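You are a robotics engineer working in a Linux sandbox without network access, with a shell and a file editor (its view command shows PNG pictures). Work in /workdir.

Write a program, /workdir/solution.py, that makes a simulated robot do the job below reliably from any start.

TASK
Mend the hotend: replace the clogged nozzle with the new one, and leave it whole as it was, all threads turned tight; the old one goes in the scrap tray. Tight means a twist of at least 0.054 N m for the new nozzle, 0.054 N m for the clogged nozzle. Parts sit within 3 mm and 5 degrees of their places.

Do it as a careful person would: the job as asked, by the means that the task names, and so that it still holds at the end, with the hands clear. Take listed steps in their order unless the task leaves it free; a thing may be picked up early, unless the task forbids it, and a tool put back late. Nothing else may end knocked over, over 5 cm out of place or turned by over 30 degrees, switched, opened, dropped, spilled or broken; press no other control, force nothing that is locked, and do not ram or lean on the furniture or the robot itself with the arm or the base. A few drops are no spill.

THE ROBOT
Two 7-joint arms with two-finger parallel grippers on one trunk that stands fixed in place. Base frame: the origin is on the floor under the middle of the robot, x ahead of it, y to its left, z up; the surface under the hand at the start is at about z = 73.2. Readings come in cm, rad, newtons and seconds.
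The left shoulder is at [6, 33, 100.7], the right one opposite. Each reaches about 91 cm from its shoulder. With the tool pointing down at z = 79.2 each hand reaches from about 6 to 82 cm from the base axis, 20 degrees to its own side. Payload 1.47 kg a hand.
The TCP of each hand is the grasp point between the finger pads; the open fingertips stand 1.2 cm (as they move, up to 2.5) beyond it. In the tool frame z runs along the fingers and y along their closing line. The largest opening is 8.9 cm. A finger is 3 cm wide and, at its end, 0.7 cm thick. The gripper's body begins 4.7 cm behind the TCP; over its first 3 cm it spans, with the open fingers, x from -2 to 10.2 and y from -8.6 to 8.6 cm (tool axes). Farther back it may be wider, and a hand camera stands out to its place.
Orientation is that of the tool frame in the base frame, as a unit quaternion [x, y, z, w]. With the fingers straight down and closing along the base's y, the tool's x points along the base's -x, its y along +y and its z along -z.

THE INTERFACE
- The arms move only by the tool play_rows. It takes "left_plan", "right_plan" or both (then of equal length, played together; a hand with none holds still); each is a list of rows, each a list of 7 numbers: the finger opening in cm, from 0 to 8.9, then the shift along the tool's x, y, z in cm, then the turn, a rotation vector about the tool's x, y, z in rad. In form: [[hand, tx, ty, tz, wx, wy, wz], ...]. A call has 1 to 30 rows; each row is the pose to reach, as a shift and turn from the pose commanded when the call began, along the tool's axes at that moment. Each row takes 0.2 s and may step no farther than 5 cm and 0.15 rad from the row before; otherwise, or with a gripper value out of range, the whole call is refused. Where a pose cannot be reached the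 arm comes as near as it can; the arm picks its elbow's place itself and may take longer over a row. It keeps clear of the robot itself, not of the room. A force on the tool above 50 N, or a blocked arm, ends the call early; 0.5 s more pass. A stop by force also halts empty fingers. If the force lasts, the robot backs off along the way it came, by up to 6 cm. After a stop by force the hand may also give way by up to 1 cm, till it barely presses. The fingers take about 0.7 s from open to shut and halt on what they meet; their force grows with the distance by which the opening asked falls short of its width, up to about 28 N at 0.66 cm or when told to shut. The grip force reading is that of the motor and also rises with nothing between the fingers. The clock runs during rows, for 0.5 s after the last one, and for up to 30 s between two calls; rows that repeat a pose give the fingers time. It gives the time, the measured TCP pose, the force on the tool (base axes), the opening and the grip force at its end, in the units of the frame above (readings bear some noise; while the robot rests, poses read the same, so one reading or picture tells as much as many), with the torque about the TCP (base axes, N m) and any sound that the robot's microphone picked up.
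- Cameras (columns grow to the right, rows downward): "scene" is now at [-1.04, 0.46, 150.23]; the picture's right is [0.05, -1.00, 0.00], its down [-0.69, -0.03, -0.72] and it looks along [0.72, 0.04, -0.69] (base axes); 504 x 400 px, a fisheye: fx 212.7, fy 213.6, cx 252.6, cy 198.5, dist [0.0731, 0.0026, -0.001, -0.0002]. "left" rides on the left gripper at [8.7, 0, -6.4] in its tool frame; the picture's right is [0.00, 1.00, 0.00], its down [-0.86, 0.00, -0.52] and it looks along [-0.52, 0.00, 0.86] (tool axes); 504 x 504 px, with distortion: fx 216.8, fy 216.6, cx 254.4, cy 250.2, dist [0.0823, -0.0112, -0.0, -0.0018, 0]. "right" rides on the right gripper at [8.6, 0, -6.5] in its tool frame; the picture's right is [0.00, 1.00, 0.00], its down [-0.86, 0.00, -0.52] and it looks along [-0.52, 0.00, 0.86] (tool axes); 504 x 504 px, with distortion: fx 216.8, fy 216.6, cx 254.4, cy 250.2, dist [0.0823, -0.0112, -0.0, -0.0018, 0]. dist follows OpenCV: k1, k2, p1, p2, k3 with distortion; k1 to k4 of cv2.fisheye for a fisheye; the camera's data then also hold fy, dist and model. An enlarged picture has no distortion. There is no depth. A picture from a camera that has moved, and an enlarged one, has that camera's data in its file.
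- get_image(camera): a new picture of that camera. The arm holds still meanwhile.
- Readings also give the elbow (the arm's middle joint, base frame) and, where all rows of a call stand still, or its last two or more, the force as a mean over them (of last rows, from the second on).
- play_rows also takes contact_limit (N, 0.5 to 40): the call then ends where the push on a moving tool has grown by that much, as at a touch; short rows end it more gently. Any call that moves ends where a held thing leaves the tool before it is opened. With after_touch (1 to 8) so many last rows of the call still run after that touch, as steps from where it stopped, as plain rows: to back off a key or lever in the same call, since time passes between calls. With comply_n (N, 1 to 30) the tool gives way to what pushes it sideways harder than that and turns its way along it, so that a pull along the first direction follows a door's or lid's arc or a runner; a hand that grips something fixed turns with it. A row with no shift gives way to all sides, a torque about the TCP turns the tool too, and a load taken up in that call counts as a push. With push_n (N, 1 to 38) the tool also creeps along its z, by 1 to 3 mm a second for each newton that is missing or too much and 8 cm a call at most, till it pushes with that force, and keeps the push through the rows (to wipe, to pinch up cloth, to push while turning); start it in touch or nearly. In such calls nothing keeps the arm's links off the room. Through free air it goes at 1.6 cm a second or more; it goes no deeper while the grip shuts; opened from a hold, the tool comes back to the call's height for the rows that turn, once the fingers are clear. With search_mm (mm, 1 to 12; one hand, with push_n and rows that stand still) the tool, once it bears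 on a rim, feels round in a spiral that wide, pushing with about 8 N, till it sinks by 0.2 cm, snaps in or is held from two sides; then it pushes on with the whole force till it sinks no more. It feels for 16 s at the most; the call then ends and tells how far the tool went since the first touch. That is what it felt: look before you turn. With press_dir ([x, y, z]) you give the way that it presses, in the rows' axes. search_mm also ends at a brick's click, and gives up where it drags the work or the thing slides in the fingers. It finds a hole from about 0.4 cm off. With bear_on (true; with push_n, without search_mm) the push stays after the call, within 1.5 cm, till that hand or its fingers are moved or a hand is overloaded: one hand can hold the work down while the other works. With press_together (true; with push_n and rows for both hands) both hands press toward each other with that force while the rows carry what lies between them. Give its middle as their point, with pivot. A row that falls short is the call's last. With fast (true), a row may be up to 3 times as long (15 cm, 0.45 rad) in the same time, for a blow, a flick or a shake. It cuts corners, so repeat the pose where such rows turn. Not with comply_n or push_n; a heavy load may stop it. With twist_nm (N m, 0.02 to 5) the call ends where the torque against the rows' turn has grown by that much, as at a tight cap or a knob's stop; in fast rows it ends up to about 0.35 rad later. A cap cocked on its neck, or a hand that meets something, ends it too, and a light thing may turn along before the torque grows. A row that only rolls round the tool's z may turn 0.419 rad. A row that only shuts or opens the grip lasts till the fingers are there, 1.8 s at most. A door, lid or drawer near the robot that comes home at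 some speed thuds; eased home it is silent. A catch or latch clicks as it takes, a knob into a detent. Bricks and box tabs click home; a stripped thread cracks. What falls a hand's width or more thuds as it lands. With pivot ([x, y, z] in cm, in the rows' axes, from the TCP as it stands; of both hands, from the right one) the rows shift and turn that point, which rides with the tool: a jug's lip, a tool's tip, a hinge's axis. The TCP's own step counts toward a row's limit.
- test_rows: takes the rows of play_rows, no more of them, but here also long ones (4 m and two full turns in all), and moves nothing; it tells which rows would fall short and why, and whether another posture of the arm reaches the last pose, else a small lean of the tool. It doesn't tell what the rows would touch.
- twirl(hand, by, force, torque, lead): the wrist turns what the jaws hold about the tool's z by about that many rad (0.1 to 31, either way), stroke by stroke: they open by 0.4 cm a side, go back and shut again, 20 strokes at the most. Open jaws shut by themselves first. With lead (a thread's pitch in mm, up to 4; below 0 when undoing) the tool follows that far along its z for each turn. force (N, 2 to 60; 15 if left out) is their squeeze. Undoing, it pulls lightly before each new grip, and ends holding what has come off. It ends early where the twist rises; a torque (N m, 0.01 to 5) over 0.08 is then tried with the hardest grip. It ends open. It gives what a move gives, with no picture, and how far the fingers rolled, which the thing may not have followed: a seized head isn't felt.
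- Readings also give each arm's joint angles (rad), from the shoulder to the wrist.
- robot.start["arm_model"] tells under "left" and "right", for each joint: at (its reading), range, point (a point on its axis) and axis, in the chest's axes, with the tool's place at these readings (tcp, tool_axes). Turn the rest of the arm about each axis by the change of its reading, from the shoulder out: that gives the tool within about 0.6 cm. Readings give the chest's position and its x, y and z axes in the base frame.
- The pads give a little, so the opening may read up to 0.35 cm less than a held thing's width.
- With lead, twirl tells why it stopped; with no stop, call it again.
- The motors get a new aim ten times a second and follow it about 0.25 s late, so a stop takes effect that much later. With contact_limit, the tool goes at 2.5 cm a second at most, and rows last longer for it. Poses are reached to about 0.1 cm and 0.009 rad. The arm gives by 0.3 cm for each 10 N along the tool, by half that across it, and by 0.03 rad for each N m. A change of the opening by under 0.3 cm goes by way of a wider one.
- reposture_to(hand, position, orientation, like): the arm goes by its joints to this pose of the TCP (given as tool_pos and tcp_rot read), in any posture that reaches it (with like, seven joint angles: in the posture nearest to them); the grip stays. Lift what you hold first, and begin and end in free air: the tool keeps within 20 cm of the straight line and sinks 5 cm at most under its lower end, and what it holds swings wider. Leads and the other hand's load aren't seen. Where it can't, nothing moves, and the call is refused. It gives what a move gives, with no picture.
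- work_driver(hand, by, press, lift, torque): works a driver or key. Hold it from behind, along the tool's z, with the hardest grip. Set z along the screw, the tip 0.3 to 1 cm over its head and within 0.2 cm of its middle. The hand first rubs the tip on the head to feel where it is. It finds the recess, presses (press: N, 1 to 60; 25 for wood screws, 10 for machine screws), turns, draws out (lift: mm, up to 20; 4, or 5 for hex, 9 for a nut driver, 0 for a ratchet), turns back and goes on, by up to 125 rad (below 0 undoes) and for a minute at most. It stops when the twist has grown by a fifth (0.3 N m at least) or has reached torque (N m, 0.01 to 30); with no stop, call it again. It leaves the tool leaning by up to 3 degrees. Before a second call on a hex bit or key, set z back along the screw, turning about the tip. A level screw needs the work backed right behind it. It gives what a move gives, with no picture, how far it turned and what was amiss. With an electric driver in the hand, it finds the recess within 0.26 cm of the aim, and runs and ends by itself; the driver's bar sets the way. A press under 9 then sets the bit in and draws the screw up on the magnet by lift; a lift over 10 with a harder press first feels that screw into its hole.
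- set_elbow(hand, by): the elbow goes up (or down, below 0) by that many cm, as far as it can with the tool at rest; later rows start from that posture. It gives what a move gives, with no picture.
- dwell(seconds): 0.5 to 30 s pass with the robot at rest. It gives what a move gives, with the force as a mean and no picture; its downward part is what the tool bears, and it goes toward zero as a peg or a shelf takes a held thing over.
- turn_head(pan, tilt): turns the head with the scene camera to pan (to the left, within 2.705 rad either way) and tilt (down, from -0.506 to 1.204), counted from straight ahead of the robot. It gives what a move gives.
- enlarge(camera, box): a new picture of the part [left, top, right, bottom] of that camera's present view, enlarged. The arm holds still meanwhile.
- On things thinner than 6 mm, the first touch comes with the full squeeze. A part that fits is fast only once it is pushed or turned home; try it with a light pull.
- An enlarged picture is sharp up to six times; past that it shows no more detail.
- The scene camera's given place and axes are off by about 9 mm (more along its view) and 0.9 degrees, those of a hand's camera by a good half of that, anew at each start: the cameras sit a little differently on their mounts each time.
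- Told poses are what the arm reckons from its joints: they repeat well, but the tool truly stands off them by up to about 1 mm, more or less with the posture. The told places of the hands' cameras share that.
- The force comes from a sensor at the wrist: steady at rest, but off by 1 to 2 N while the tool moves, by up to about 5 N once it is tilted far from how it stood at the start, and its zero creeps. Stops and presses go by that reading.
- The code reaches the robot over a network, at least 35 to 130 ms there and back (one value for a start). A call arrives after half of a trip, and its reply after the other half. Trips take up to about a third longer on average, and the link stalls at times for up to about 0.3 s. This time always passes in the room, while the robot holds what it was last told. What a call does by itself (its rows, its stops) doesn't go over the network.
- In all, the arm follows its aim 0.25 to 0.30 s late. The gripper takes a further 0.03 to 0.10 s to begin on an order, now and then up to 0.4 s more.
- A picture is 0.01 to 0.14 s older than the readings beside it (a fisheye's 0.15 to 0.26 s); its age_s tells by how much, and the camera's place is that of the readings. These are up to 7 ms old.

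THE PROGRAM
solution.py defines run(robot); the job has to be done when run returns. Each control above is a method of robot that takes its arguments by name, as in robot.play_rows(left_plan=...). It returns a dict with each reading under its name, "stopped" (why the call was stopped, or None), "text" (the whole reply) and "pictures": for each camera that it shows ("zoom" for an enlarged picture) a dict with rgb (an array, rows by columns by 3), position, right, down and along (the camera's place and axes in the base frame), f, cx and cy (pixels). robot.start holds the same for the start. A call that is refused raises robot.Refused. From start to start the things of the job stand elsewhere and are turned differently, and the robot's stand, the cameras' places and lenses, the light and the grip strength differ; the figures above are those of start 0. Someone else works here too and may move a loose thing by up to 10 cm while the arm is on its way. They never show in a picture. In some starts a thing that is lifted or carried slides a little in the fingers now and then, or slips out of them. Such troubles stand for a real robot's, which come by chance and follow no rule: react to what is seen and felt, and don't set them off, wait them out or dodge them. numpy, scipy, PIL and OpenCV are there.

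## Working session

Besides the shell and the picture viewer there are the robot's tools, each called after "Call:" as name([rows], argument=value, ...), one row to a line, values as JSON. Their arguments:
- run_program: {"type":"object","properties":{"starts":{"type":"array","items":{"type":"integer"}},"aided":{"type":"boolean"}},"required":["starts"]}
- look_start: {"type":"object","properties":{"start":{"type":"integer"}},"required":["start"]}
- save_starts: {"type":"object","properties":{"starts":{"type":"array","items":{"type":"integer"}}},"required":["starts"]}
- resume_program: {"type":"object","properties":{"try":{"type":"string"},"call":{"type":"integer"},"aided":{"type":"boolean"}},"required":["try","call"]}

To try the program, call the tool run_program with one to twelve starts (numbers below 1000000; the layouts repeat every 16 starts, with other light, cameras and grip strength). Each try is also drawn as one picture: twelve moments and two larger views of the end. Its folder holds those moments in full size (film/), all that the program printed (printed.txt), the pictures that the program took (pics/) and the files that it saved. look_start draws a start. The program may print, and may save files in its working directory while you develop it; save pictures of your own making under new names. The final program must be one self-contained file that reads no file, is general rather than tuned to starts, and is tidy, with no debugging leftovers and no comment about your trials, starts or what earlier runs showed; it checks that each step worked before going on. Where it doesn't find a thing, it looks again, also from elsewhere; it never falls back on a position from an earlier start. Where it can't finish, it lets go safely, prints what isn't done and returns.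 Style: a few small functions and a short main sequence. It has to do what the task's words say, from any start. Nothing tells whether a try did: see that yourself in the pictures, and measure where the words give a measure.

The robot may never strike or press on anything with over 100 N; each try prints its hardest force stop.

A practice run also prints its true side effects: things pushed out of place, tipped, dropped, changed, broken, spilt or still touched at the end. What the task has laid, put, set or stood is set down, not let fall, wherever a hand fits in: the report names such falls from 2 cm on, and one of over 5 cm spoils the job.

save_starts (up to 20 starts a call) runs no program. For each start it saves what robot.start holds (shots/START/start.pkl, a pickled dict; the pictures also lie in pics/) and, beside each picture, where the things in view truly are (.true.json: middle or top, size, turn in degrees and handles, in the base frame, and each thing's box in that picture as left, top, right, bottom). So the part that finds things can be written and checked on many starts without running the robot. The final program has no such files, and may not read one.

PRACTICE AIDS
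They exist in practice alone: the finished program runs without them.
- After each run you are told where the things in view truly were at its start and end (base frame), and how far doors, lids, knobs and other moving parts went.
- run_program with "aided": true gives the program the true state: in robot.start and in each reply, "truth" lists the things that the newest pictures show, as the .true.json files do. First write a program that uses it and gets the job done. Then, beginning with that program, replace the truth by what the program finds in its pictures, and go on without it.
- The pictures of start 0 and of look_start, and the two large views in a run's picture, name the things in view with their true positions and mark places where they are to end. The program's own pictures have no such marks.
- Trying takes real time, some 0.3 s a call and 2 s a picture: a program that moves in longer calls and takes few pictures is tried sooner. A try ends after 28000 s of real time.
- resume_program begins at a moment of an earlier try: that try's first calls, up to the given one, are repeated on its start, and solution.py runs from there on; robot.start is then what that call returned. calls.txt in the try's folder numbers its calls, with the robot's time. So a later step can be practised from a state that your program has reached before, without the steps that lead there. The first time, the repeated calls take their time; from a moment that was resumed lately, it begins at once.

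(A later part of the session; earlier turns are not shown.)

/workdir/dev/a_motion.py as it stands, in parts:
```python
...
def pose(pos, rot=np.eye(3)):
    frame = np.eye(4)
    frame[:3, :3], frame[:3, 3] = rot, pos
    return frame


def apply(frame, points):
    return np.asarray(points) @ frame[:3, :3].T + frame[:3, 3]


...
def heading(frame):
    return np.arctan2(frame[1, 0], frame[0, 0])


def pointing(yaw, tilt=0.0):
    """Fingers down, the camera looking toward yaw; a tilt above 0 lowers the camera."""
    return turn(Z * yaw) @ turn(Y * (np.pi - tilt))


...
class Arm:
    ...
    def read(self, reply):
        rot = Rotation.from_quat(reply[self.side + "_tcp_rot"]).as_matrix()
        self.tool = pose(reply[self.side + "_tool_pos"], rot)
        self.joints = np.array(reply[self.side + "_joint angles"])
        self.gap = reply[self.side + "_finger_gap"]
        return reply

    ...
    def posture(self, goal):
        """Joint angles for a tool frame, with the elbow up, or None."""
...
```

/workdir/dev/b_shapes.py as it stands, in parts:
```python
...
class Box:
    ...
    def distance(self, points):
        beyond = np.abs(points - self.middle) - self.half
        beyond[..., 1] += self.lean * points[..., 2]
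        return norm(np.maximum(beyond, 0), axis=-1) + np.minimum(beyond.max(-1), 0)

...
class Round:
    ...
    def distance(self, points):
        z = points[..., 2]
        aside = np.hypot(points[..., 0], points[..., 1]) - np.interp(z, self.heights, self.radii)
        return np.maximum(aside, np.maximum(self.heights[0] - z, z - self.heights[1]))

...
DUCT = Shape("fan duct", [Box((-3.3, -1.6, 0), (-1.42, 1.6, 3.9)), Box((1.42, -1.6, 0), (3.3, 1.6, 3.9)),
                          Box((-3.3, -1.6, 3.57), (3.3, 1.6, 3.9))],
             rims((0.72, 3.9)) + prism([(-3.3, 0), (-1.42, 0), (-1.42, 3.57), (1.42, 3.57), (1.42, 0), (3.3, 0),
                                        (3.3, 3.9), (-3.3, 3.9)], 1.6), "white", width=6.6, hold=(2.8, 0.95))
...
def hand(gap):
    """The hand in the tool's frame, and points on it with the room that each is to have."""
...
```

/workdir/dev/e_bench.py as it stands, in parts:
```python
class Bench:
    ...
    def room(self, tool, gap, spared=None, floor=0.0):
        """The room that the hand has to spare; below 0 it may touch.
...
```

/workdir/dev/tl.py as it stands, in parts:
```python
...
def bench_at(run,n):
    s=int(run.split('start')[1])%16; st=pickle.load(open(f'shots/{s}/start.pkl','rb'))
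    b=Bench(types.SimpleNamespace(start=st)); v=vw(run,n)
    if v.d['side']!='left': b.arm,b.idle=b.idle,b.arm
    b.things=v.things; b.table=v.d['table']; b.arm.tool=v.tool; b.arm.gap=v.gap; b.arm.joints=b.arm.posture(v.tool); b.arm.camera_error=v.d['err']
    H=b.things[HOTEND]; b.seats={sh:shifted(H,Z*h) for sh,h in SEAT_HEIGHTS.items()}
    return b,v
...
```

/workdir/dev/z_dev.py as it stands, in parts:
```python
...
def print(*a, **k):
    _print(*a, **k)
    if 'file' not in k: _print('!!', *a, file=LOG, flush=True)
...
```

```bash
cd /workdir; cat dev/f_steps.py dev/z_dev.py; cat dev/build.sh dev/lg.sh
```

```text
# Places for a held thing: each gives the tool frames that put it there.

def on_table(bench, shape, held):
    free = np.minimum(bench.space, distance(bench.others(shape), bench.mat + Z) - 1)
    costs = 0.1 * np.maximum(11 - free, 0) + 0.01 * norm(bench.mat - bench.things[HOTEND][:3, 3], axis=1)
    costs += 0.04 * np.maximum(22 - distance([(LEAFLET, bench.things[LEAFLET])], bench.mat), 0)
    places = []
    for _ in range(6):
        best = costs.argmin()
        places.append((costs[best], np.r_[bench.mat[best, :2], bench.table]))
        costs[norm(bench.mat - bench.mat[best], axis=1) < 6] = np.inf
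    return placings(shape, held, places, [(0, yaw) for yaw in YAWS[::2]], [(0, 0), (5, np.pi / 2), (5, -np.pi / 2)])


def in_tray(bench, shape, held):
    places = [(0.1 * norm(p), apply(bench.things[TRAY], p + 0.4 * Z)) for p in grid((-2.5, -1, 0), (2.5, 1, 0), 2.4)]
    leans = [(lean ** 2, lean) for lean in np.radians(np.arange(-105, 106, 15))]
    return placings(shape, held, places, [(0, yaw) for yaw in YAWS[::2]], leans)


def on_seat(bench, shape, held):
    seat = bench.seats[shape]
    spins = [(0.2 * abs(by) * (shape is not NEW), heading(seat) + by) for by in (YAWS if shape.round else (0, np.pi))]
    heights = (THREAD, THREAD + 0.4) if shape is NEW else [0]
    return placings(shape, held, [(2 * height, apply(seat, Z * height)) for height in heights], spins, [(0, 0)])


def is_seated(bench, shape, frame, within=0.25):
    *aside, height = frame[:3, 3] - bench.seats[shape][:3, 3]
    return norm(aside) < within and -within < height < within + THREAD * (shape is NEW) and frame[2, 2] > np.cos(0.07)


# The steps.

def survey(bench):
    """Raise both hands, find the hotend, choose the arm, true up its camera and find the other things."""
    arms = bench.arm, bench.idle
    for arm in arms:
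        for place in (arm.tool[0, 3], 0.9 * arm.tool[1, 3], 122), (45, 21 * np.sign(arm.shoulder[1]), 128):
            arm.move(pose(place, pointing(0)), step=4)
    for tilt in (0, 0.3, -0.3):
        for arm in arms * bool(tilt):
            arm.move(pose(arm.tool[:3, 3], pointing(0, tilt)))
        wide = [arm.look() for arm in arms]
        bench.map_mat(wide)
        merit, hotend = bench.sight_in_any(HOTEND, wide)
        if merit > 0.04:
            break
    else:
        raise Trouble("the hotend is not to be found")
    leaflet = bench.sight(LEAFLET, wide)[1]
    if norm(arms[0].shoulder - hotend[:3, 3]) - 0.3 * norm(arms[0].shoulder - leaflet[:3, 3]) > \
            norm(arms[1].shoulder - hotend[:3, 3]) - 0.3 * norm(arms[1].shoulder - leaflet[:3, 3]):
        bench.idle, bench.arm = arms
        wide.reverse()
    leaflet = spot(LEAFLET, wide[:1], apply(leaflet, LEAFLET.middle + grid((-11, -3, 0), (11, 3, 0), 0.4)),
                   leaflet[:3, :3] @ np.array([turn(Z * by) for by in np.radians(np.arange(-10, 11))]))[0][1]
    close = [arm.look(hotend[:3, 3], 70) for arm in (bench.arm, bench.idle)]
    bench.things = {HOTEND: hotend, LEAFLET: leaflet, IDLE_HAND: bench.idle.tool}
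    calibrate(bench, shifted(bench.sight(HOTEND, close[:1])[1], Z * SEAT_HEIGHTS[DUCT]))
    bench.things[LEAFLET] = fit(LEAFLET, leaflet, wide[:1], ON_TABLE)[1]
    for shape in BLOCK, TRAY:
        share, frame = fit(shape, bench.sight(shape, close[:1])[1], close[:1], ON_TABLE, roam=6)
        if share > 0.3:
            bench.things[shape] = frame
    merit, frame = bench.sight_in_any(NEW, close)
    if merit > 0.04:
        bench.things[NEW] = frame


def calibrate(bench, duct):
    """Views of the duct from all round give both its frame and the camera's true place on the hand."""
    arm, views = bench.arm, []
    bench.things[DUCT] = duct
    home = np.arctan2(*(arm.shoulder - duct[:3, 3])[1::-1])
    for yaw, tilt in np.radians([(135, 0), (90, 20), (45, 0), (-45, 0), (-90, 20), (-135, 0)]):
        tool = bench.choose([(0, pose(duct[:3, 3] + Z * (8 + 6 * tilt), pointing(home + yaw, tilt)))])
        if tool is not None:
            bench.go(tool)
            views.append(arm.look(apply(duct, DUCT.middle), 13))
    if len(views) < 3:
        raise Trouble("the hotend is out of reach")
    for by in (0, 0.3, -0.3):
        arm.camera_error[:] = np.eye(4)
        share, frame = fit(DUCT, duct @ pose(np.zeros(3), turn(Z * by)), views, [1, 1, 1, 0, 0, 0.1], roam=90, calibrate=True)
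        if share > 0.4:
            break
    else:
        raise Trouble("the fan duct is not as it should be")
    hotend = shifted(frame, -Z * SEAT_HEIGHTS[DUCT])
    bench.table, bench.things[HOTEND] = hotend[2, 3], hotend
    bench.seats = {shape: shifted(hotend, Z * height) for shape, height in SEAT_HEIGHTS.items()}
    bench.things.update({shape: bench.seats[shape] for shape in (DUCT, COVER, OLD)})


def reach_for(bench, shape, grasp):
    """Bring the open fingers round a thing, unless it has been moved."""
    arm = bench.arm
    arm.grip(shape.open)
    bench.go(None if grasp is None else shifted(grasp, Z * HOVER))
    if not bench.still_there(shape):
        raise Trouble(f"the {shape.name} has moved")
    arm.move(shifted(grasp, Z * 0.5), step=0.5, contact_limit=4)
    if apart(arm.tool, grasp)[0] < 0.8:
        arm.move(grasp, step=0.15, contact_limit=3)
    if apart(arm.tool, grasp)[0] > 0.3:
        raise Trouble(f"the fingers met something on the way to the {shape.name}")


def take(bench, shape, place):
    """Grasp a located thing so that it can go to the place, and lift it. Gives the place that the grasp suits."""
    arm, frame = bench.arm, bench.things[shape]
    gaps, mounted = (shape.width, shape.open), is_seated(bench, shape, frame, 0.45)
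    for squeeze, place in itertools.product((0, 0.25), (place, on_table)):
        grasp = bench.choose(grasps(shape, frame), gaps, shape, lambda tool: bench.choose(
            place(bench, shape, squared(shape, inv(tool) @ frame)), gaps, shape, squeeze=squeeze) is not None, squeeze)
        if grasp is not None:
            break
    reach_for(bench, shape, grasp)
    arm.grip(0)
    if abs(arm.gap - shape.width) > 0.35:
        raise Trouble(f"the fingers missed the {shape.name}")
    held = squared(shape, inv(arm.tool) @ frame)
    if shape in (OLD, NEW) and mounted:
        unscrew(bench, shape)
    bench.load, bench.grasped, bench.held = shape, held, held
    del bench.things[shape]
    bench.move(shifted(arm.tool, Z * HOVER), step=0.6)
    return place


def unscrew(bench, shape):
    for _ in range(5):
        why = bench.arm.twirl(-25)
        if "come off" in why:
            return
        if "nothing" in why:
            break
    raise Trouble(f"the {shape.name} did not come off its thread")


def put(bench, place):
    """Take the load to the place, lower it till it bears and let go."""
    shape = bench.load
    for _ in range(4):
        goal = bench.choose(place(bench, shape, bench.held), (shape.width, shape.open), squeeze=0.4)
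        bench.go(None if goal is None else shifted(goal, Z * HOVER))
        if place is not in_tray or bench.still_there(TRAY):
            break
        bench.locate(TRAY)
    else:
        raise Trouble("the scrap tray does not stay in its place")
    target = goal @ bench.held
    bench.look_in_hand()
    if place is on_seat:
        feel_home(bench, pose(bench.seats[shape][:3, 3], target[:3, :3]), *FITS[shape])
    elif abs(lower(bench, target, 0.8, 2.5)[2]) > 0.7:
        raise Trouble(f"the {shape.name} does not come to rest where it should")
    let_go(bench)


def lower(bench, target, height, push):
    """Lower the load from this height over its target till it bears. Gives where it is, from the target."""
    goal = target @ inv(bench.held)
    if not bench.move(shifted(goal, Z * height), step=0.5, contact_limit=push + 2):
        bench.arm.settle(shifted(goal, Z * height))
        bench.move(shifted(goal, -Z * 0.8), step=0.15, contact_limit=push)
    return bench.arm.tool[:3, 3] - goal[:3, 3]


def feel_home(bench, target, push, rims):
    """Try where the part is most likely to go in, given each rim that it has passed or caught on."""
    offsets = grid((-0.3, -0.3, 0), (0.3, 0.3, 0), 0.02)
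    belief = np.exp(-(norm(offsets, axis=1) / 0.09) ** 2) + 0.005
    fits, height = norm(offsets[:, None] - offsets, axis=2) < rims[-1][1], rims[0][0]
    for _ in range(12):
        aim = offsets[(fits @ belief).argmax()]
        *aside, height = aim + lower(bench, shifted(target, aim), height + 0.35, push)
        if height < rims[-1][0] - 0.33:
            return
        for level, play in rims:
            passed = height < level - 0.33
            belief *= np.where((norm(offsets[:, :2] - aside, axis=1) < play) == passed, 1, 0.1)
            if not passed:
                break
        bench.move(shifted(bench.arm.tool, Z * 0.35))
        bench.look_in_hand()
    raise Trouble(f"the {bench.load.name} does not go down into its place")


def let_go(bench):
    arm, shape = bench.arm, bench.load
    bench.things[shape], bench.load = arm.tool @ bench.held, None
    arm.grip(shape.open)
    bench.move(shifted(arm.tool, Z * HOVER), step=1)


def back_off(bench):
    """After a mishap, get the hand empty and into free air."""
    if not bench.load:
        bench.arm.grip(min(bench.arm.gap + 1.8, OPEN))
    bench.rise()
    if bench.load:
        put(bench, on_table)


def is_at(bench, shape, place):
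    frame = bench.locate(shape)
    middle = apply(frame, shape.middle)
    if place is on_table:
        return distance([(HOTEND, bench.things[HOTEND])], middle[None])[0] > shape.size / 2 + 1
    if place is in_tray:
        return np.all(abs(apply(inv(bench.things[TRAY]), middle)) < (5.5, 4, 2.8))
    return is_seated(bench, shape, frame)


def bring(bench, shape, place):
    """Move a thing to a place, unless a look shows that it has been set down there. Tells whether it had."""
    if place is in_tray:
        bench.locate(TRAY)
    if is_at(bench, shape, place) and shape not in bench.fallen:
        return True
    bench.fallen.discard(shape)
    put(bench, take(bench, shape, place))
    return False


def screw_in(bench):
    """Set the new nozzle on its thread and turn it till the twist rises. Tells whether it is then right down."""
    if not bring(bench, NEW, on_seat):
        return False
    upright = [option for option in grasps(NEW, shifted(bench.seats[NEW], Z * THREAD)) if option[0] < 0.01]
    reach_for(bench, NEW, bench.choose(upright, (NEW.width, NEW.open), NEW, squeeze=0.25))
    for _ in range(4):
        why = bench.arm.twirl(30, torque=TORQUE)
        if why:
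            break
    if "torque asked for" not in why:
        raise Trouble("the new nozzle does not get tight")
    back_off(bench)
    if bench.locate(NEW)[2, 3] - bench.seats[NEW][2, 3] < 0.75 * THREAD:
        return True
    put(bench, take(bench, NEW, on_seat))
    return False


def withdraw(bench):
    """Set down whatever is still held right below, and take the hand well clear of the hotend."""
    if bench.load:
        bench.move(shifted(bench.arm.tool, Z * (bench.table - bench.arm.tool[2, 3])), step=0.5, contact_limit=3)
        let_go(bench)
    bench.go(bench.choose(viewpoints(apply(bench.seats[DUCT], Z * 8), 24, bench.arm.mount)))


def insist(bench, step, *arguments):
    """Repeat a step till it tells that its end is reached."""
    for _ in range(10):
        try:
            if step(bench, *arguments):
                return
        except (Trouble, bench.arm.robot.Refused) as trouble:
            print(f"Trying again: {trouble}.")
            with contextlib.suppress(Trouble, bench.arm.robot.Refused):
                back_off(bench)
            if bench.load:
                break
    raise Trouble("it would not work")


STEPS = [("take off the fan duct", bring, DUCT, on_table), ("take off the heater cover", bring, COVER, on_table),
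         ("put the clogged nozzle in the scrap tray", bring, OLD, in_tray), ("screw in the new nozzle", screw_in),
         ("refit the heater cover", bring, COVER, on_seat), ("refit the fan duct", bring, DUCT, on_seat)]


def run(robot):
    bench, left = Bench(robot), list(STEPS)
    try:
        survey(bench)
        while left:
            insist(bench, *left[0][1:])
            left.pop(0)
        print("The hotend is mended.")
    except (Trouble, robot.Refused) as trouble:
        print(f"Stopped: {trouble}. Not done: {'; '.join(step[0] for step in left)}.")
    if bench.seats:
        with contextlib.suppress(Trouble, robot.Refused):
            withdraw(bench)


import pickle, time, os
np.set_printoptions(suppress=True, precision=2, linewidth=200)
DBG = dict(n=0, calls=0, truth={}, bench=None, clock=0)
def _wrap(owner, name, after=None, before=None):
    old = owner[name] if isinstance(owner, dict) else getattr(owner, name)
    def new(*a, **k):
        if before: before(*a, **k)
        t = time.process_time(); r = old(*a, **k); DBG['dt'] = time.process_time() - t
        if after: after(r, *a, **k)
        return r
    if isinstance(owner, dict): owner[name] = new
    else: setattr(owner, name, new)
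def log(*a): print('[%d %.0f]' % (DBG['calls'], DBG['clock']), *a, file=LOG, flush=True)
LOG = open('log.txt', 'w') if os.getcwd() != '/workdir' else None
_print = print
def print(*a, **k):
    _print(*a, **k)
    if 'file' not in k: _print('!!', *a, file=LOG, flush=True)
class Spy:
    def __init__(s, robot): s.r = robot
    def __getattr__(s, k):
        f = getattr(s.r, k)
        if k in ('start', 'Refused'): return f
        def g(**kw):
            DBG['calls'] += 1
            try: r = f(**kw)
            except s.r.Refused as e: DBG['calls'] -= 1; log('    refused', k, str(e)[:100]); raise
            DBG['clock'] = r.get('clock', DBG['clock']); DBG['last'] = r
            if 'clock' in r: DBG['read'] = r
            for t in r.get('truth') or []: DBG['truth'][t['name']] = t
            if k in ('get_image', 'enlarge'): DBG['pic'] = list(r['pictures'].values())[0]
            if k == 'twirl' or r.get('stopped') or r.get('sound'):
                side = DBG['bench'].arm.side
                if 'as much as was asked' not in str(r.get('stopped')) or kw.get('contact_limit') in (4, 4.5, 7, 16): log('   ', k, kw.get('contact_limit', ''), 'stopped:', str(r.get('stopped'))[:150], r.get('fingers rolled', ''), 'z', r[side + '_tool_pos'][2], 'F', r[side + '_wrist_force'], 'gap', r[side + '_finger_gap'])
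            return r
        return g
def _looked(v, arm, *a):
    DBG['n'] += 1; v.n = DBG['n']; b = DBG['bench']
    pickle.dump(dict(pic=DBG['pic'], tool=v.tool, mount=arm.mount, gap=arm.gap, err=arm.camera_error.copy(), mat=arm.mat_colour, truth=DBG['last'].get('truth'), side=arm.side,
        things={s.name: f for s, f in b.things.items()}, table=b.table), open('v%03d.pkl' % v.n, 'wb'))
_wrap(Arm, 'look', _looked)
def _err(shape, F):
    t = DBG['truth'].get(shape.name)
    return '%s %s' % (apply(F, shape.middle) - t['centre'], t.get('tilt')) if t and 'centre' in t else ''
def _best(r, shape, starts, views, slacks, **k):
    m, F = r; kind = 'hand' if 'axes' in k else 'fit'
    extra = 'slid %s' % (apply(inv(views[0].tool) @ F, Z * shape.hold[0]) - apply(DBG['bench'].grasped, Z * shape.hold[0])) if kind == 'hand' else ''
    log(' ', kind, shape.name, 'v', [v.n for v in views], 'merit %.2f' % m, 'at', F[:3, 3], 'axis', F[:3, 2], 'hd %.0f' % np.degrees(heading(F)), 'shift', apply(F, shape.middle) - apply(starts[0], shape.middle), extra, 'err', _err(shape, F), '%.1fs' % DBG['dt'])
    pickle.dump((shape.name, starts, [v.n for v in views], F, m), open('f%03d.pkl' % views[-1].n, 'wb'))
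_wrap(globals(), 'best_fit', _best)
_wrap(Bench, 'sight', lambda r, b, shape, views, **k: log('  sight', shape.name, [v.n for v in views], '%.2f' % r[0], r[1][:3, 3], '%.0f' % np.degrees(heading(r[1])), '%.1fs' % DBG['dt']))
_wrap(globals(), 'fit', lambda r, shape, *a, **k: log('  fit', shape.name, '%.2f' % r[0], r[1][:3, 3], '%.1f' % np.degrees(heading(r[1]))) if k.get('calibrate') or k.get('roam') == 6 or shape is LEAFLET else None)
def _ori(T): return 'yaw %.0f tilt %.0f' % (np.degrees(np.arctan2(-T[0, 1], T[1, 1]) * 1), np.degrees(np.arcsin(-T[2, 0])))
_wrap(globals(), 'reach_for', before=lambda b, s, g: log('reach', s.name, None if g is None else '%s %s room %.2f' % (g[:3, 3], _ori(g), b.room(g, s.open, s))))
_wrap(globals(), 'let_go', before=lambda b: log('let go', b.load.name, (b.arm.tool @ b.held)[:3, 3], _ori(b.arm.tool)))
_wrap(Bench, 'choose', lambda r, *a, **k: log('  slow choose %.1fs' % DBG['dt']) if DBG['dt'] > 3 else None)
_wrap(Bench, '__init__', lambda r, b, robot: DBG.update(bench=b))
_wrap(globals(), 'insist', before=lambda b, step, *a: log('=====', step.__name__, *[getattr(x, 'name', None) or x.__name__ for x in a]))
_wrap(globals(), 'lower', lambda r, b, target, h, push: log('   lower', b.load.name, 'aim', target[:2, 3], 'got', r, 'F', DBG['read'][b.arm.side + '_wrist_force']))
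_wrap(Bench, 'look_in_hand', lambda r, b: log('      held', apply(b.held, Z * b.load.hold[0]), 'pitch %.1f' % np.degrees(np.arctan2(-b.held[0, 2], -b.held[2, 2])), 'err', _err(b.load, b.arm.tool @ b.held)))
_run = run
def run(robot):
    _run(Spy(robot)); log('end')
#!/bin/sh
cd /workdir; cat dev/a_motion.py dev/b_shapes.py dev/c_view.py dev/d_plan.py dev/e_bench.py dev/f_steps.py > solution.py
[ "$1" = final ] || cat dev/z_dev.py $1 >> solution.py
python3 -c "import solution" && wc -l solution.py
#!/bin/sh
# lg.sh RUN from to [pattern] : log lines between two call numbers, shortened
awk -v a=$2 -v b=$3 '{ if ($0 ~ /^\[/) { n=substr($1,2)+0 }; if (n>=a && n<=b) print }' /workdir/runs/$1/log.txt | grep -E "${4:-.}" | sed -E 's/ +/ /g; s/\[ /[/g; s/ \]/]/g; s/ [0-9.]+s$//; s/^\[([0-9]+) [0-9]+\]/\1/; s/clogged nozzle/OLD/; s/new nozzle/NEW/; s/heater cover/COV/; s/fan duct/DUCT/; s/axis \[-?0\. -?0\. 1\.\]//' | cut -c1-200
```

```bash
cd /workdir; cat dev/tl.py dev/sv.py dev/fp.py dev/mv.py; dev/lg.sh 023_start10 0 100; dev/lg.sh 023_start104 0 100; ls runs | tail -20
```

```text
import pickle,glob,json,time,types
for _f in ('a_motion','b_shapes','c_view','d_plan','e_bench','f_steps'): exec(open(f'dev/{_f}.py').read())
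np.set_printoptions(suppress=True, precision=3, linewidth=220)
errs=pickle.load(open('dev/errs.pkl','rb'))
def matc(rgb):
    p=rgb.reshape(-1,3).astype(float); return np.median(p[(p[:,1]>1.05*p[:,0])&(p[:,1]>p[:,2])&(p[:,1]>50)],0)
def load(f,err=None,mat=None):
    d=pickle.load(open(f,'rb')); 
    if err is None: err=d.get('err',np.eye(4))
    if mat is None: mat=d['mat'] if 'mat' in d else matc(d['pic']['rgb'])
    v=View(d['pic'],types.SimpleNamespace(tool=d['tool'],mount=d['mount'] if 'mount' in d else inv(d['tool'])@camera_frame(d['pic']),gap=d['gap'],camera_error=err,mat_colour=mat)); v.tool=d['tool']; v.gap=d['gap']; v.raw=d['pic']['rgb']; v.T={t['name']:t for t in d.get('truth') or []}; v.d=d; return v
def draw(v,items,k=1,others=()):
    im=cv2.resize(v.raw[:,:,::-1],None,fx=k,fy=k,interpolation=cv2.INTER_CUBIC).copy()
    for sh,F in items:
        P=apply(F,sh.edges(apply(np.linalg.inv(F),v.eye()))[0]); P=P[in_sight(P,v.eye(),[(sh,F),v.fingers,*others])]
        for u in (np.clip(v.project(P),-99,999)+.5)*k-.5: cv2.circle(im,(int(u[0]*16),int(u[1]*16)),14,(255,0,255),-1,cv2.LINE_AA,4)
    return im
def sheet(ims,cols,out='/tmp/a.png',size=None):
    if size: ims=[cv2.resize(i,(size,size),interpolation=cv2.INTER_AREA) for i in ims]
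    ims=list(ims)
    while len(ims)%cols: ims.append(ims[0]*0)
    cv2.imwrite(out,np.vstack([np.hstack(ims[i:i+cols]) for i in range(0,len(ims),cols)]))
def tune(make,par,sets,names=None,steps=(.04,.02,.01),slack=None):
    def cost(p):
        sh=make(**p); c=0
        for F,V in sets:
            if slack is not None: F=fit(sh,F,V,slack)[1]
            for v in V:
                P,N,fo,w=match_edges(sh,F,v,(),5); m=((v.project(apply(F,P))-fo)*N).sum(1); c+=np.sum(w*np.exp(-m**2/3))
        return c
    best=cost(par)
    for st in steps:
        for k in names or par:
            for sg in (1,-1):
                while True:
                    p=dict(par); p[k]=round(p[k]+sg*st,3); c=cost(p)
                    if c>best+1e-4: par,best=p,c
                    else: break
    return par,best
def yaws(n,span=2*np.pi): return np.array([turn(Z*a) for a in np.arange(n)*span/n])
def truth0(s):
    T={}
    for f in glob.glob(f'shots/{s%16}/pics/*.true.json'):
        for t in json.load(open(f))['things']: T[t['name']]=t
    return T
SH={s.name:s for s in (NEW,OLD,COVER,DUCT,HOTEND,BLOCK,TRAY,LEAFLET,IDLE_HAND)}
def vw(run,n):
    v=load(f'runs/{run}/v{n:03d}.pkl'); v.things={SH[k]:f for k,f in v.d['things'].items()}; return v
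def fitpic(run,n):
    name,starts,ns,F,m=pickle.load(open(f'runs/{run}/f{n:03d}.pkl','rb')); out=[]
    for k in ns:
        v=vw(run,k); im=draw(v,[(SH[name],F)],others=[(s,f) for s,f in v.things.items() if s.name!=name]); cv2.putText(im,f'{run} {k} {m:.2f}',(4,18),0,.6,(0,255,255),2); out.append(im)
    return out
def bench_at(run,n):
    s=int(run.split('start')[1])%16; st=pickle.load(open(f'shots/{s}/start.pkl','rb'))
    b=Bench(types.SimpleNamespace(start=st)); v=vw(run,n)
    if v.d['side']!='left': b.arm,b.idle=b.idle,b.arm
    b.things=v.things; b.table=v.d['table']; b.arm.tool=v.tool; b.arm.gap=v.gap; b.arm.joints=b.arm.posture(v.tool); b.arm.camera_error=v.d['err']
    H=b.things[HOTEND]; b.seats={sh:shifted(H,Z*h) for sh,h in SEAT_HEIGHTS.items()}
    return b,v
def full_bench(run,n):
    b,v=bench_at(run,n); W=[vw(run,1),vw(run,2)]; t=b.table; b.table=73.2; b.map_mat(W); b.table=t; return b,v
def ori(T): return None if T is None else '%s yaw %.0f tilt %.0f' % (T[:3,3],np.degrees(np.arctan2(-T[0, 1], T[1, 1])), np.degrees(np.arcsin(-T[2, 0])))
exec(open('dev/tl.py').read())
def wides():
    for d in sorted(glob.glob('runs/013_start*'),key=lambda s:int(s.split('start')[1])):
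        s=int(d.split('start')[1]); yield s,[load(f'{d}/snap_wide_{k}.pkl') for k in ('left','right')]
    for d in sorted(glob.glob('runs/0[1-9]*_start*')+glob.glob('runs/[1-9]*_start*')):
        if os.path.exists(d+'/v002.pkl') and os.path.exists(d+'/v004.pkl'): yield int(d.split('start')[1]),[vw(d[5:],n) for n in (1,2)]
import os
def true_leaflet(s):
    t=truth0(s)['hotend leaflet'] if 'hotend leaflet' in truth0(s) else None
    t=t or {2:dict(centre=[96.5,-21.2],yaw=-104),3:dict(centre=[96.5,-34.1],yaw=-96)}[s%16]
    R=turn(Z*np.radians(t['yaw'])); return pose(np.r_[t['centre'][:2],73.2]+R@[0,6.0,0],R)
def bench0(s):
    return Bench(types.SimpleNamespace(start=pickle.load(open(f'shots/{s%16}/start.pkl','rb'))))
import sys; exec(open('dev/tl.py').read())
ims=[]; run=None
for a in sys.argv[3:]:
    if '_' in a: run=a
    elif a[0]=='v': ims.append(vw(run,int(a[1:])).raw[:,:,::-1].copy())
    else: ims+=fitpic(run,int(a))
sheet(ims,int(sys.argv[1]),size=int(sys.argv[2]))
import sys,glob,pickle,numpy as np
for run in sys.argv[1:]:
    last={}
    for f in sorted(glob.glob(f'/workdir/runs/{run}/v*.pkl')):
        d=pickle.load(open(f,'rb'))
        for t in d.get('truth') or []:
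            if t['name'] in ('hotend leaflet','scrap tray') and 'centre' in t:
                c=np.array(t['centre']); p=last.get(t['name'])
                if p is not None and np.abs(c-p[0]).max()>0.05: print(run,t['name'],p[1],'->',f[-8:-4],p[0],c,'tool',np.round(d['tool'][:3,3],1))
                last[t['name']]=(c,f[-8:-4])
8 sight hotend [1] 0.17 [58.4 1.66 73.2] 0
8 sight hotend [2] 0.16 [59. 2.26 73.2] 0
8 sight leaflet [1, 2] 0.25 [69.39 -24.2 73.2] 174
12 sight hotend [3] 0.26 [58.4 1.66 73.2] 0
!! Stopped: the hotend is out of reach. Not done: take off the DUCT; take off the COV; put the OLD in the scrap tray; screw in the NEW; refit the heater cover; refit the fan duct.
18 end
8 sight hotend [1] 0.16 [57.9 -2.29 73.2] 0
8 sight hotend [2] 0.17 [57.9 -3.48 73.2] 6
8 sight leaflet [1, 2] 0.26 [63.72 -29.39 73.2] 174
12 sight hotend [3] 0.24 [57.9 -2.29 73.2] 0
!! Stopped: the hotend is out of reach. Not done: take off the DUCT; take off the COV; put the OLD in the scrap tray; screw in the NEW; refit the heater cover; refit the fan duct.
18 end
021_start0
021_start10
021_start11
021_start15
021_start3
021_start9
022_start0
022_start10
022_start101
022_start102
022_start103
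022_start104
022_start108
022_start109
023_start10
023_start101
023_start102
023_start104
023_start110
023_start111
```

```bash
cd /workdir; dev/lg.sh 023_start101 0 400 | cut -c1-180 | head -80
```

```text
8 sight hotend [1] 0.13 [58.21 2.06 73.2] 174
8 sight hotend [2] 0.17 [60. 2.06 73.2] 0
8 sight leaflet [1, 2] 0.28 [57.03 -32.15 73.2] 174
12 sight hotend [3] 0.22 [58.81 2.06 73.2] 0
31 fit DUCT 0.76 [58.99 2.51 78.87] 0.9
31 fit leaflet 0.69 [56.36 -31.69 73.2] 171.3
31 sight nozzle holder [3] 0.68 [40.33 0.86 73.27] 0
31 fit nozzle holder 1.00 [40.24 1.4 73.27] 0.8
31 sight scrap tray [3] 0.99 [75.5 0.86 73.27] 18
31 fit scrap tray 0.73 [75.35 0.69 73.27] 18.9
31 sight NEW [3] 0.61 [46.76 -8.5 73.27] 0
31 sight NEW [4] 0.07 [47.46 -8.5 73.27] 0
31 ===== bring DUCT on_table
37 fit DUCT v [11, 12] merit 0.44 at [58.99 2.55 78.92]  hd 1 shift [0. 0.04 0.05] err [-0.01 0.05 0.07] 0
37 reach DUCT [58.99 2.55 82.7] yaw -89 tilt 0 room 2.16
41 fit DUCT v [13] merit 0.48 at [59.02 2.52 78.92]  hd 1 shift [0.03 -0.04 0.] err [0.02 0.02 0.07] 0
48 hand DUCT v [14] merit 0.44 at [42.04 13.97 79.17]  hd -0 shift [0.01 -0.04 -0.1] slid [-0.04 0.01 0.1] err [0.04 -0.03 0.02] 0
48 held [-0. 0.01 1.08] pitch 0.1 err [0.04 0.01 0.05] 0
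49 play_rows 4.5 stopped: stopped in row 8 (left hand): the held thing left the tool; the commanded pose is now the measured one z 80.42 F [0.1, 0.0, -0.3] gap 0.0
!! Trying again: the DUCT slipped out of the fingers.
54 sight DUCT [15] 0.52 [54.04 4.45 77.17] -120
60 fit DUCT v [16, 17] merit 0.11 at [56.61 5.9 77.64] axis [0. 0. -1.] hd 175 shift [2.57 1.45 0.47] err [17.01 -4.9 0.89] 90
63 sight DUCT [15, 18] 0.30 [68.35 -18.88 74.12] -15
69 fit DUCT v [19, 20] merit 0.12 at [68.16 -20.08 73.19]  hd -13 shift [-0.19 -1.19 -0.93] err [28.56 -30.88 0.34] 90
69 sight DUCT [18] 0.53 [54.04 3.85 77.17] -120
75 fit DUCT v [21, 22] merit 0.07 at [54.32 4.08 77.11] axis [0.05 0.04 -1.] hd -119 shift [0.37 0.3 -0.06] err [14.81 -6.65 0.36] 90
78 sight DUCT [15, 23] 0.56 [38.16 12.72 74.67] 30
84 fit DUCT v [24, 25] merit 0.21 at [38.86 12.68 74.94] axis [0.38 -0.93 0.04] hd 22 shift [0.46 -0.16 0.35] err [-0.01 0.07 0.22] 90
84 reach DUCT [39.97 9.95 76.1] yaw -68 tilt -30 room 2.22
88 fit DUCT v [26] merit 0.41 at [39.06 12.59 74.94] axis [0.34 -0.94 0.04] hd 20 shift [0.14 -0.11 0.] err [0.13 -0.04 0.22] 90
95 hand DUCT v [27] merit 0.16 at [41.08 15.66 80.9] axis [0.5 -0.87 0.] hd 30 shift [0.05 -0.04 -0.01] slid [-0.06 0.03 -0.03] err [0.05 -0.03 2.11] 92
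95 held [-0.47 0.03 0.96] pitch 57.4 err [0.04 -0.02 2.18] 92
96 play_rows 4.5 stopped: stopped in row 10 (left hand): the force on the tool changed by as much as was asked; the commanded pose now lies on the row's line, as far along as t z 7
96 lower DUCT aim [41.03 15.69] got [-0.03 0. 2.24] F [0.3, 0.4, 0.1]
!! Trying again: the DUCT does not come to rest where it should.
100 hand DUCT v [28] merit 0.15 at [41.06 15.73 80.82] axis [0.5 -0.87 0.] hd 30 shift [-0.01 0.02 -0.07] slid [-0.02 0.03 -0.] err [0.03 0.04 2.12] 92
100 held [-0.47 0.03 1.02] pitch 57.4 err [0.03 0.05 2.15] 92
101 play_rows 4.5 stopped: stopped in row 10 (left hand): the force on the tool changed by as much as was asked; the commanded pose now lies on the row's line, as far along as t z 
101 lower DUCT aim [41.03 15.69] got [-0.03 0.01 2.17] F [0.3, 0.1, 0.0]
!! Stopped: it would not work. Not done: take off the DUCT; take off the COV; put the OLD in the scrap tray; screw in the NEW; refit the heater cover; refit the fan duct.
102 let go DUCT [41. 15.7 77.03] yaw -60 tilt -32
105 end
```

```bash
cd /workdir; python3 dev/fp.py 3 420 023_start101 25 26 27 v15 v23
```

```text
(no output)
```

View /tmp/a.png

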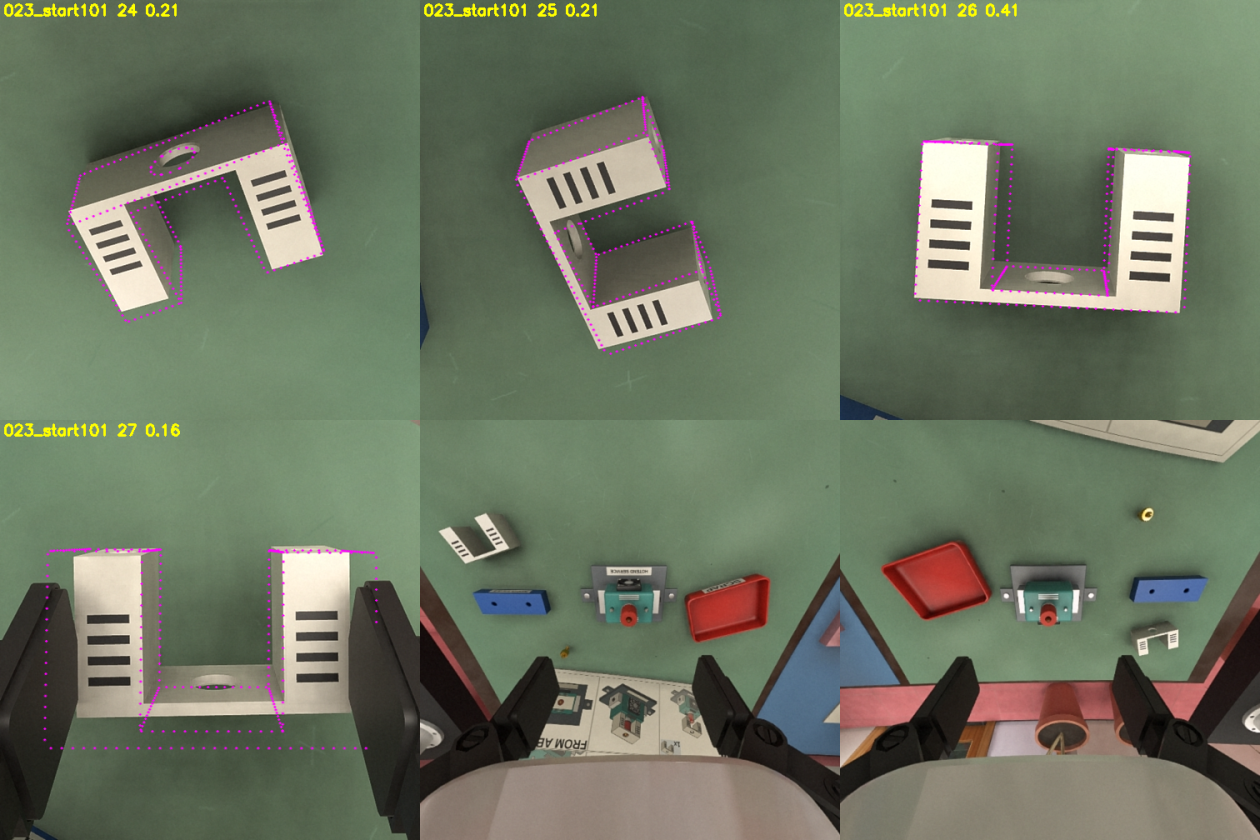

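```bash
cd /workdir; cat > /tmp/t1.py <<'E'
exec(open('dev/tl.py').read())
for run in ('023_start10','023_start104'):
    b,v=bench_at(run,5); print({k.name:(f[:3,3],round(np.degrees(heading(f)))) for k,f in b.things.items()})
    duct=b.things[DUCT]; arm=b.arm
    home = np.arctan2(*(arm.shoulder - duct[:3, 3])[1::-1])
    for yaw, tilt in np.radians([(135, 0), (90, 20), (45, 0), (-45, 0), (-90, 20), (-135, 0)]):
        T=pose(duct[:3, 3] + Z * (8 + 6 * tilt), pointing(home + yaw, tilt))
        print(np.degrees([yaw,tilt]), arm.posture(T) is not None, '%.2f'%b.room(T,8.9,floor=4), [(s.name,round(float((distance([(s,f)],apply(T,hand(8.9)[1]))-hand(8.9)[2]).min()),1)) for s,f in b.things.items()])
E
python3 /tmp/t1.py
cat runs/02[123]*/log.txt | grep -E '^\[.*\] +(fit|hand) .* v \[' | python3 -c "
import sys,re,collections,numpy as np
D=collections.defaultdict(list)
for l in sys.stdin:
    m=re.search(r'(fit|hand) (.*) v \[(.*?)\] merit (\S+).* err \[(.*?)\]',l)
    if m:
        e=np.array(m[5].split(),float); D[m[1],m[2],len(m[3].split()),bool(np.linalg.norm(e[:2])<0.5)].append(float(m[4]))
for k in sorted(D): print(k,len(D[k]),np.percentile(D[k],[0,5,25,50,100]).round(2))
"
```

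```text
{'hotend': (array([58.404,  1.658, 73.2  ]), 0), 'leaflet': (array([ 69.572, -24.417,  73.2  ]), 173), 'other hand': (array([ 45.  , -21.02, 128.05]), 180), 'fan duct': (array([58.404,  1.658, 78.8  ]), 0)}
[135.   0.] True 0.83 [('hotend', 4.6), ('leaflet', 2.3), ('other hand', 9.9), ('fan duct', 2.9)]
[90. 20.] True 4.17 [('hotend', 6.2), ('leaflet', 5.7), ('other hand', 17.8), ('fan duct', 4.6)]
[45.  0.] True 0.73 [('hotend', 4.6), ('leaflet', 2.2), ('other hand', 9.9), ('fan duct', 3.7)]
[-45.   0.] True 0.62 [('hotend', 4.6), ('leaflet', 2.1), ('other hand', 9.9), ('fan duct', 2.9)]
[-90.  20.] True 0.28 [('hotend', 6.2), ('leaflet', 1.8), ('other hand', 8.3), ('fan duct', 4.6)]
[-135.    0.] True 0.73 [('hotend', 4.6), ('leaflet', 2.2), ('other hand', 9.9), ('fan duct', 3.7)]
{'hotend': (array([57.902, -3.479, 73.2  ]), 6), 'leaflet': (array([ 64.068, -28.017,  73.2  ]), 175), 'other hand': (array([ 45.06, -21.04, 128.01]), -180), 'fan duct': (array([57.902, -2.286, 78.8  ]), 0)}
[135.   0.] True 1.57 [('hotend', 4.6), ('leaflet', 3.1), ('other hand', 8.2), ('fan duct', 3.0)]
[90. 20.] True 4.04 [('hotend', 6.2), ('leaflet', 5.5), ('other hand', 14.5), ('fan duct', 4.6)]
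[45.  0.] True 0.69 [('hotend', 4.6), ('leaflet', 2.2), ('other hand', 8.2), ('fan duct', 3.7)]
[-45.   0.] True 0.48 [('hotend', 4.6), ('leaflet', 2.0), ('other hand', 8.2), ('fan duct', 3.0)]
[-90.  20.] True 0.28 [('hotend', 6.2), ('leaflet', 1.8), ('other hand', 7.0), ('fan duct', 4.6)]
[-135.    0.] True 0.69 [('hotend', 4.6), ('leaflet', 2.2), ('other hand', 8.2), ('fan duct', 3.7)]
('fit', 'clogged nozzle', 1, True) 14 [0.46 0.47 0.52 0.55 0.62]
('fit', 'clogged nozzle', 2, True) 28 [0.28 0.34 0.42 0.5  0.61]
('fit', 'fan duct', 1, True) 29 [0.39 0.41 0.47 0.51 0.65]
('fit', 'fan duct', 2, False) 3 [0.07 0.07 0.09 0.11 0.12]
('fit', 'fan duct', 2, True) 56 [0.21 0.3  0.44 0.49 0.7 ]
('fit', 'heater cover', 1, True) 27 [0.65 0.7  0.78 0.84 0.93]
('fit', 'heater cover', 2, False) 1 [0. 0. 0. 0. 0.]
('fit', 'heater cover', 2, True) 53 [0.57 0.68 0.78 0.81 0.93]
('fit', 'new nozzle', 1, True) 27 [0.34 0.44 0.62 0.67 0.89]
('fit', 'new nozzle', 2, True) 30 [0.43 0.47 0.58 0.63 0.85]
('fit', 'scrap tray', 1, True) 14 [0.51 0.52 0.55 0.62 0.74]
('fit', 'scrap tray', 2, True) 17 [0.28 0.32 0.47 0.53 0.78]
('hand', 'clogged nozzle', 1, True) 14 [0.1  0.13 0.16 0.18 0.46]
('hand', 'fan duct', 1, True) 30 [0.15 0.21 0.31 0.38 0.5 ]
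('hand', 'heater cover', 1, True) 32 [0.51 0.55 0.67 0.72 0.92]
('hand', 'new nozzle', 1, True) 21 [0.45 0.46 0.49 0.51 0.65]
```

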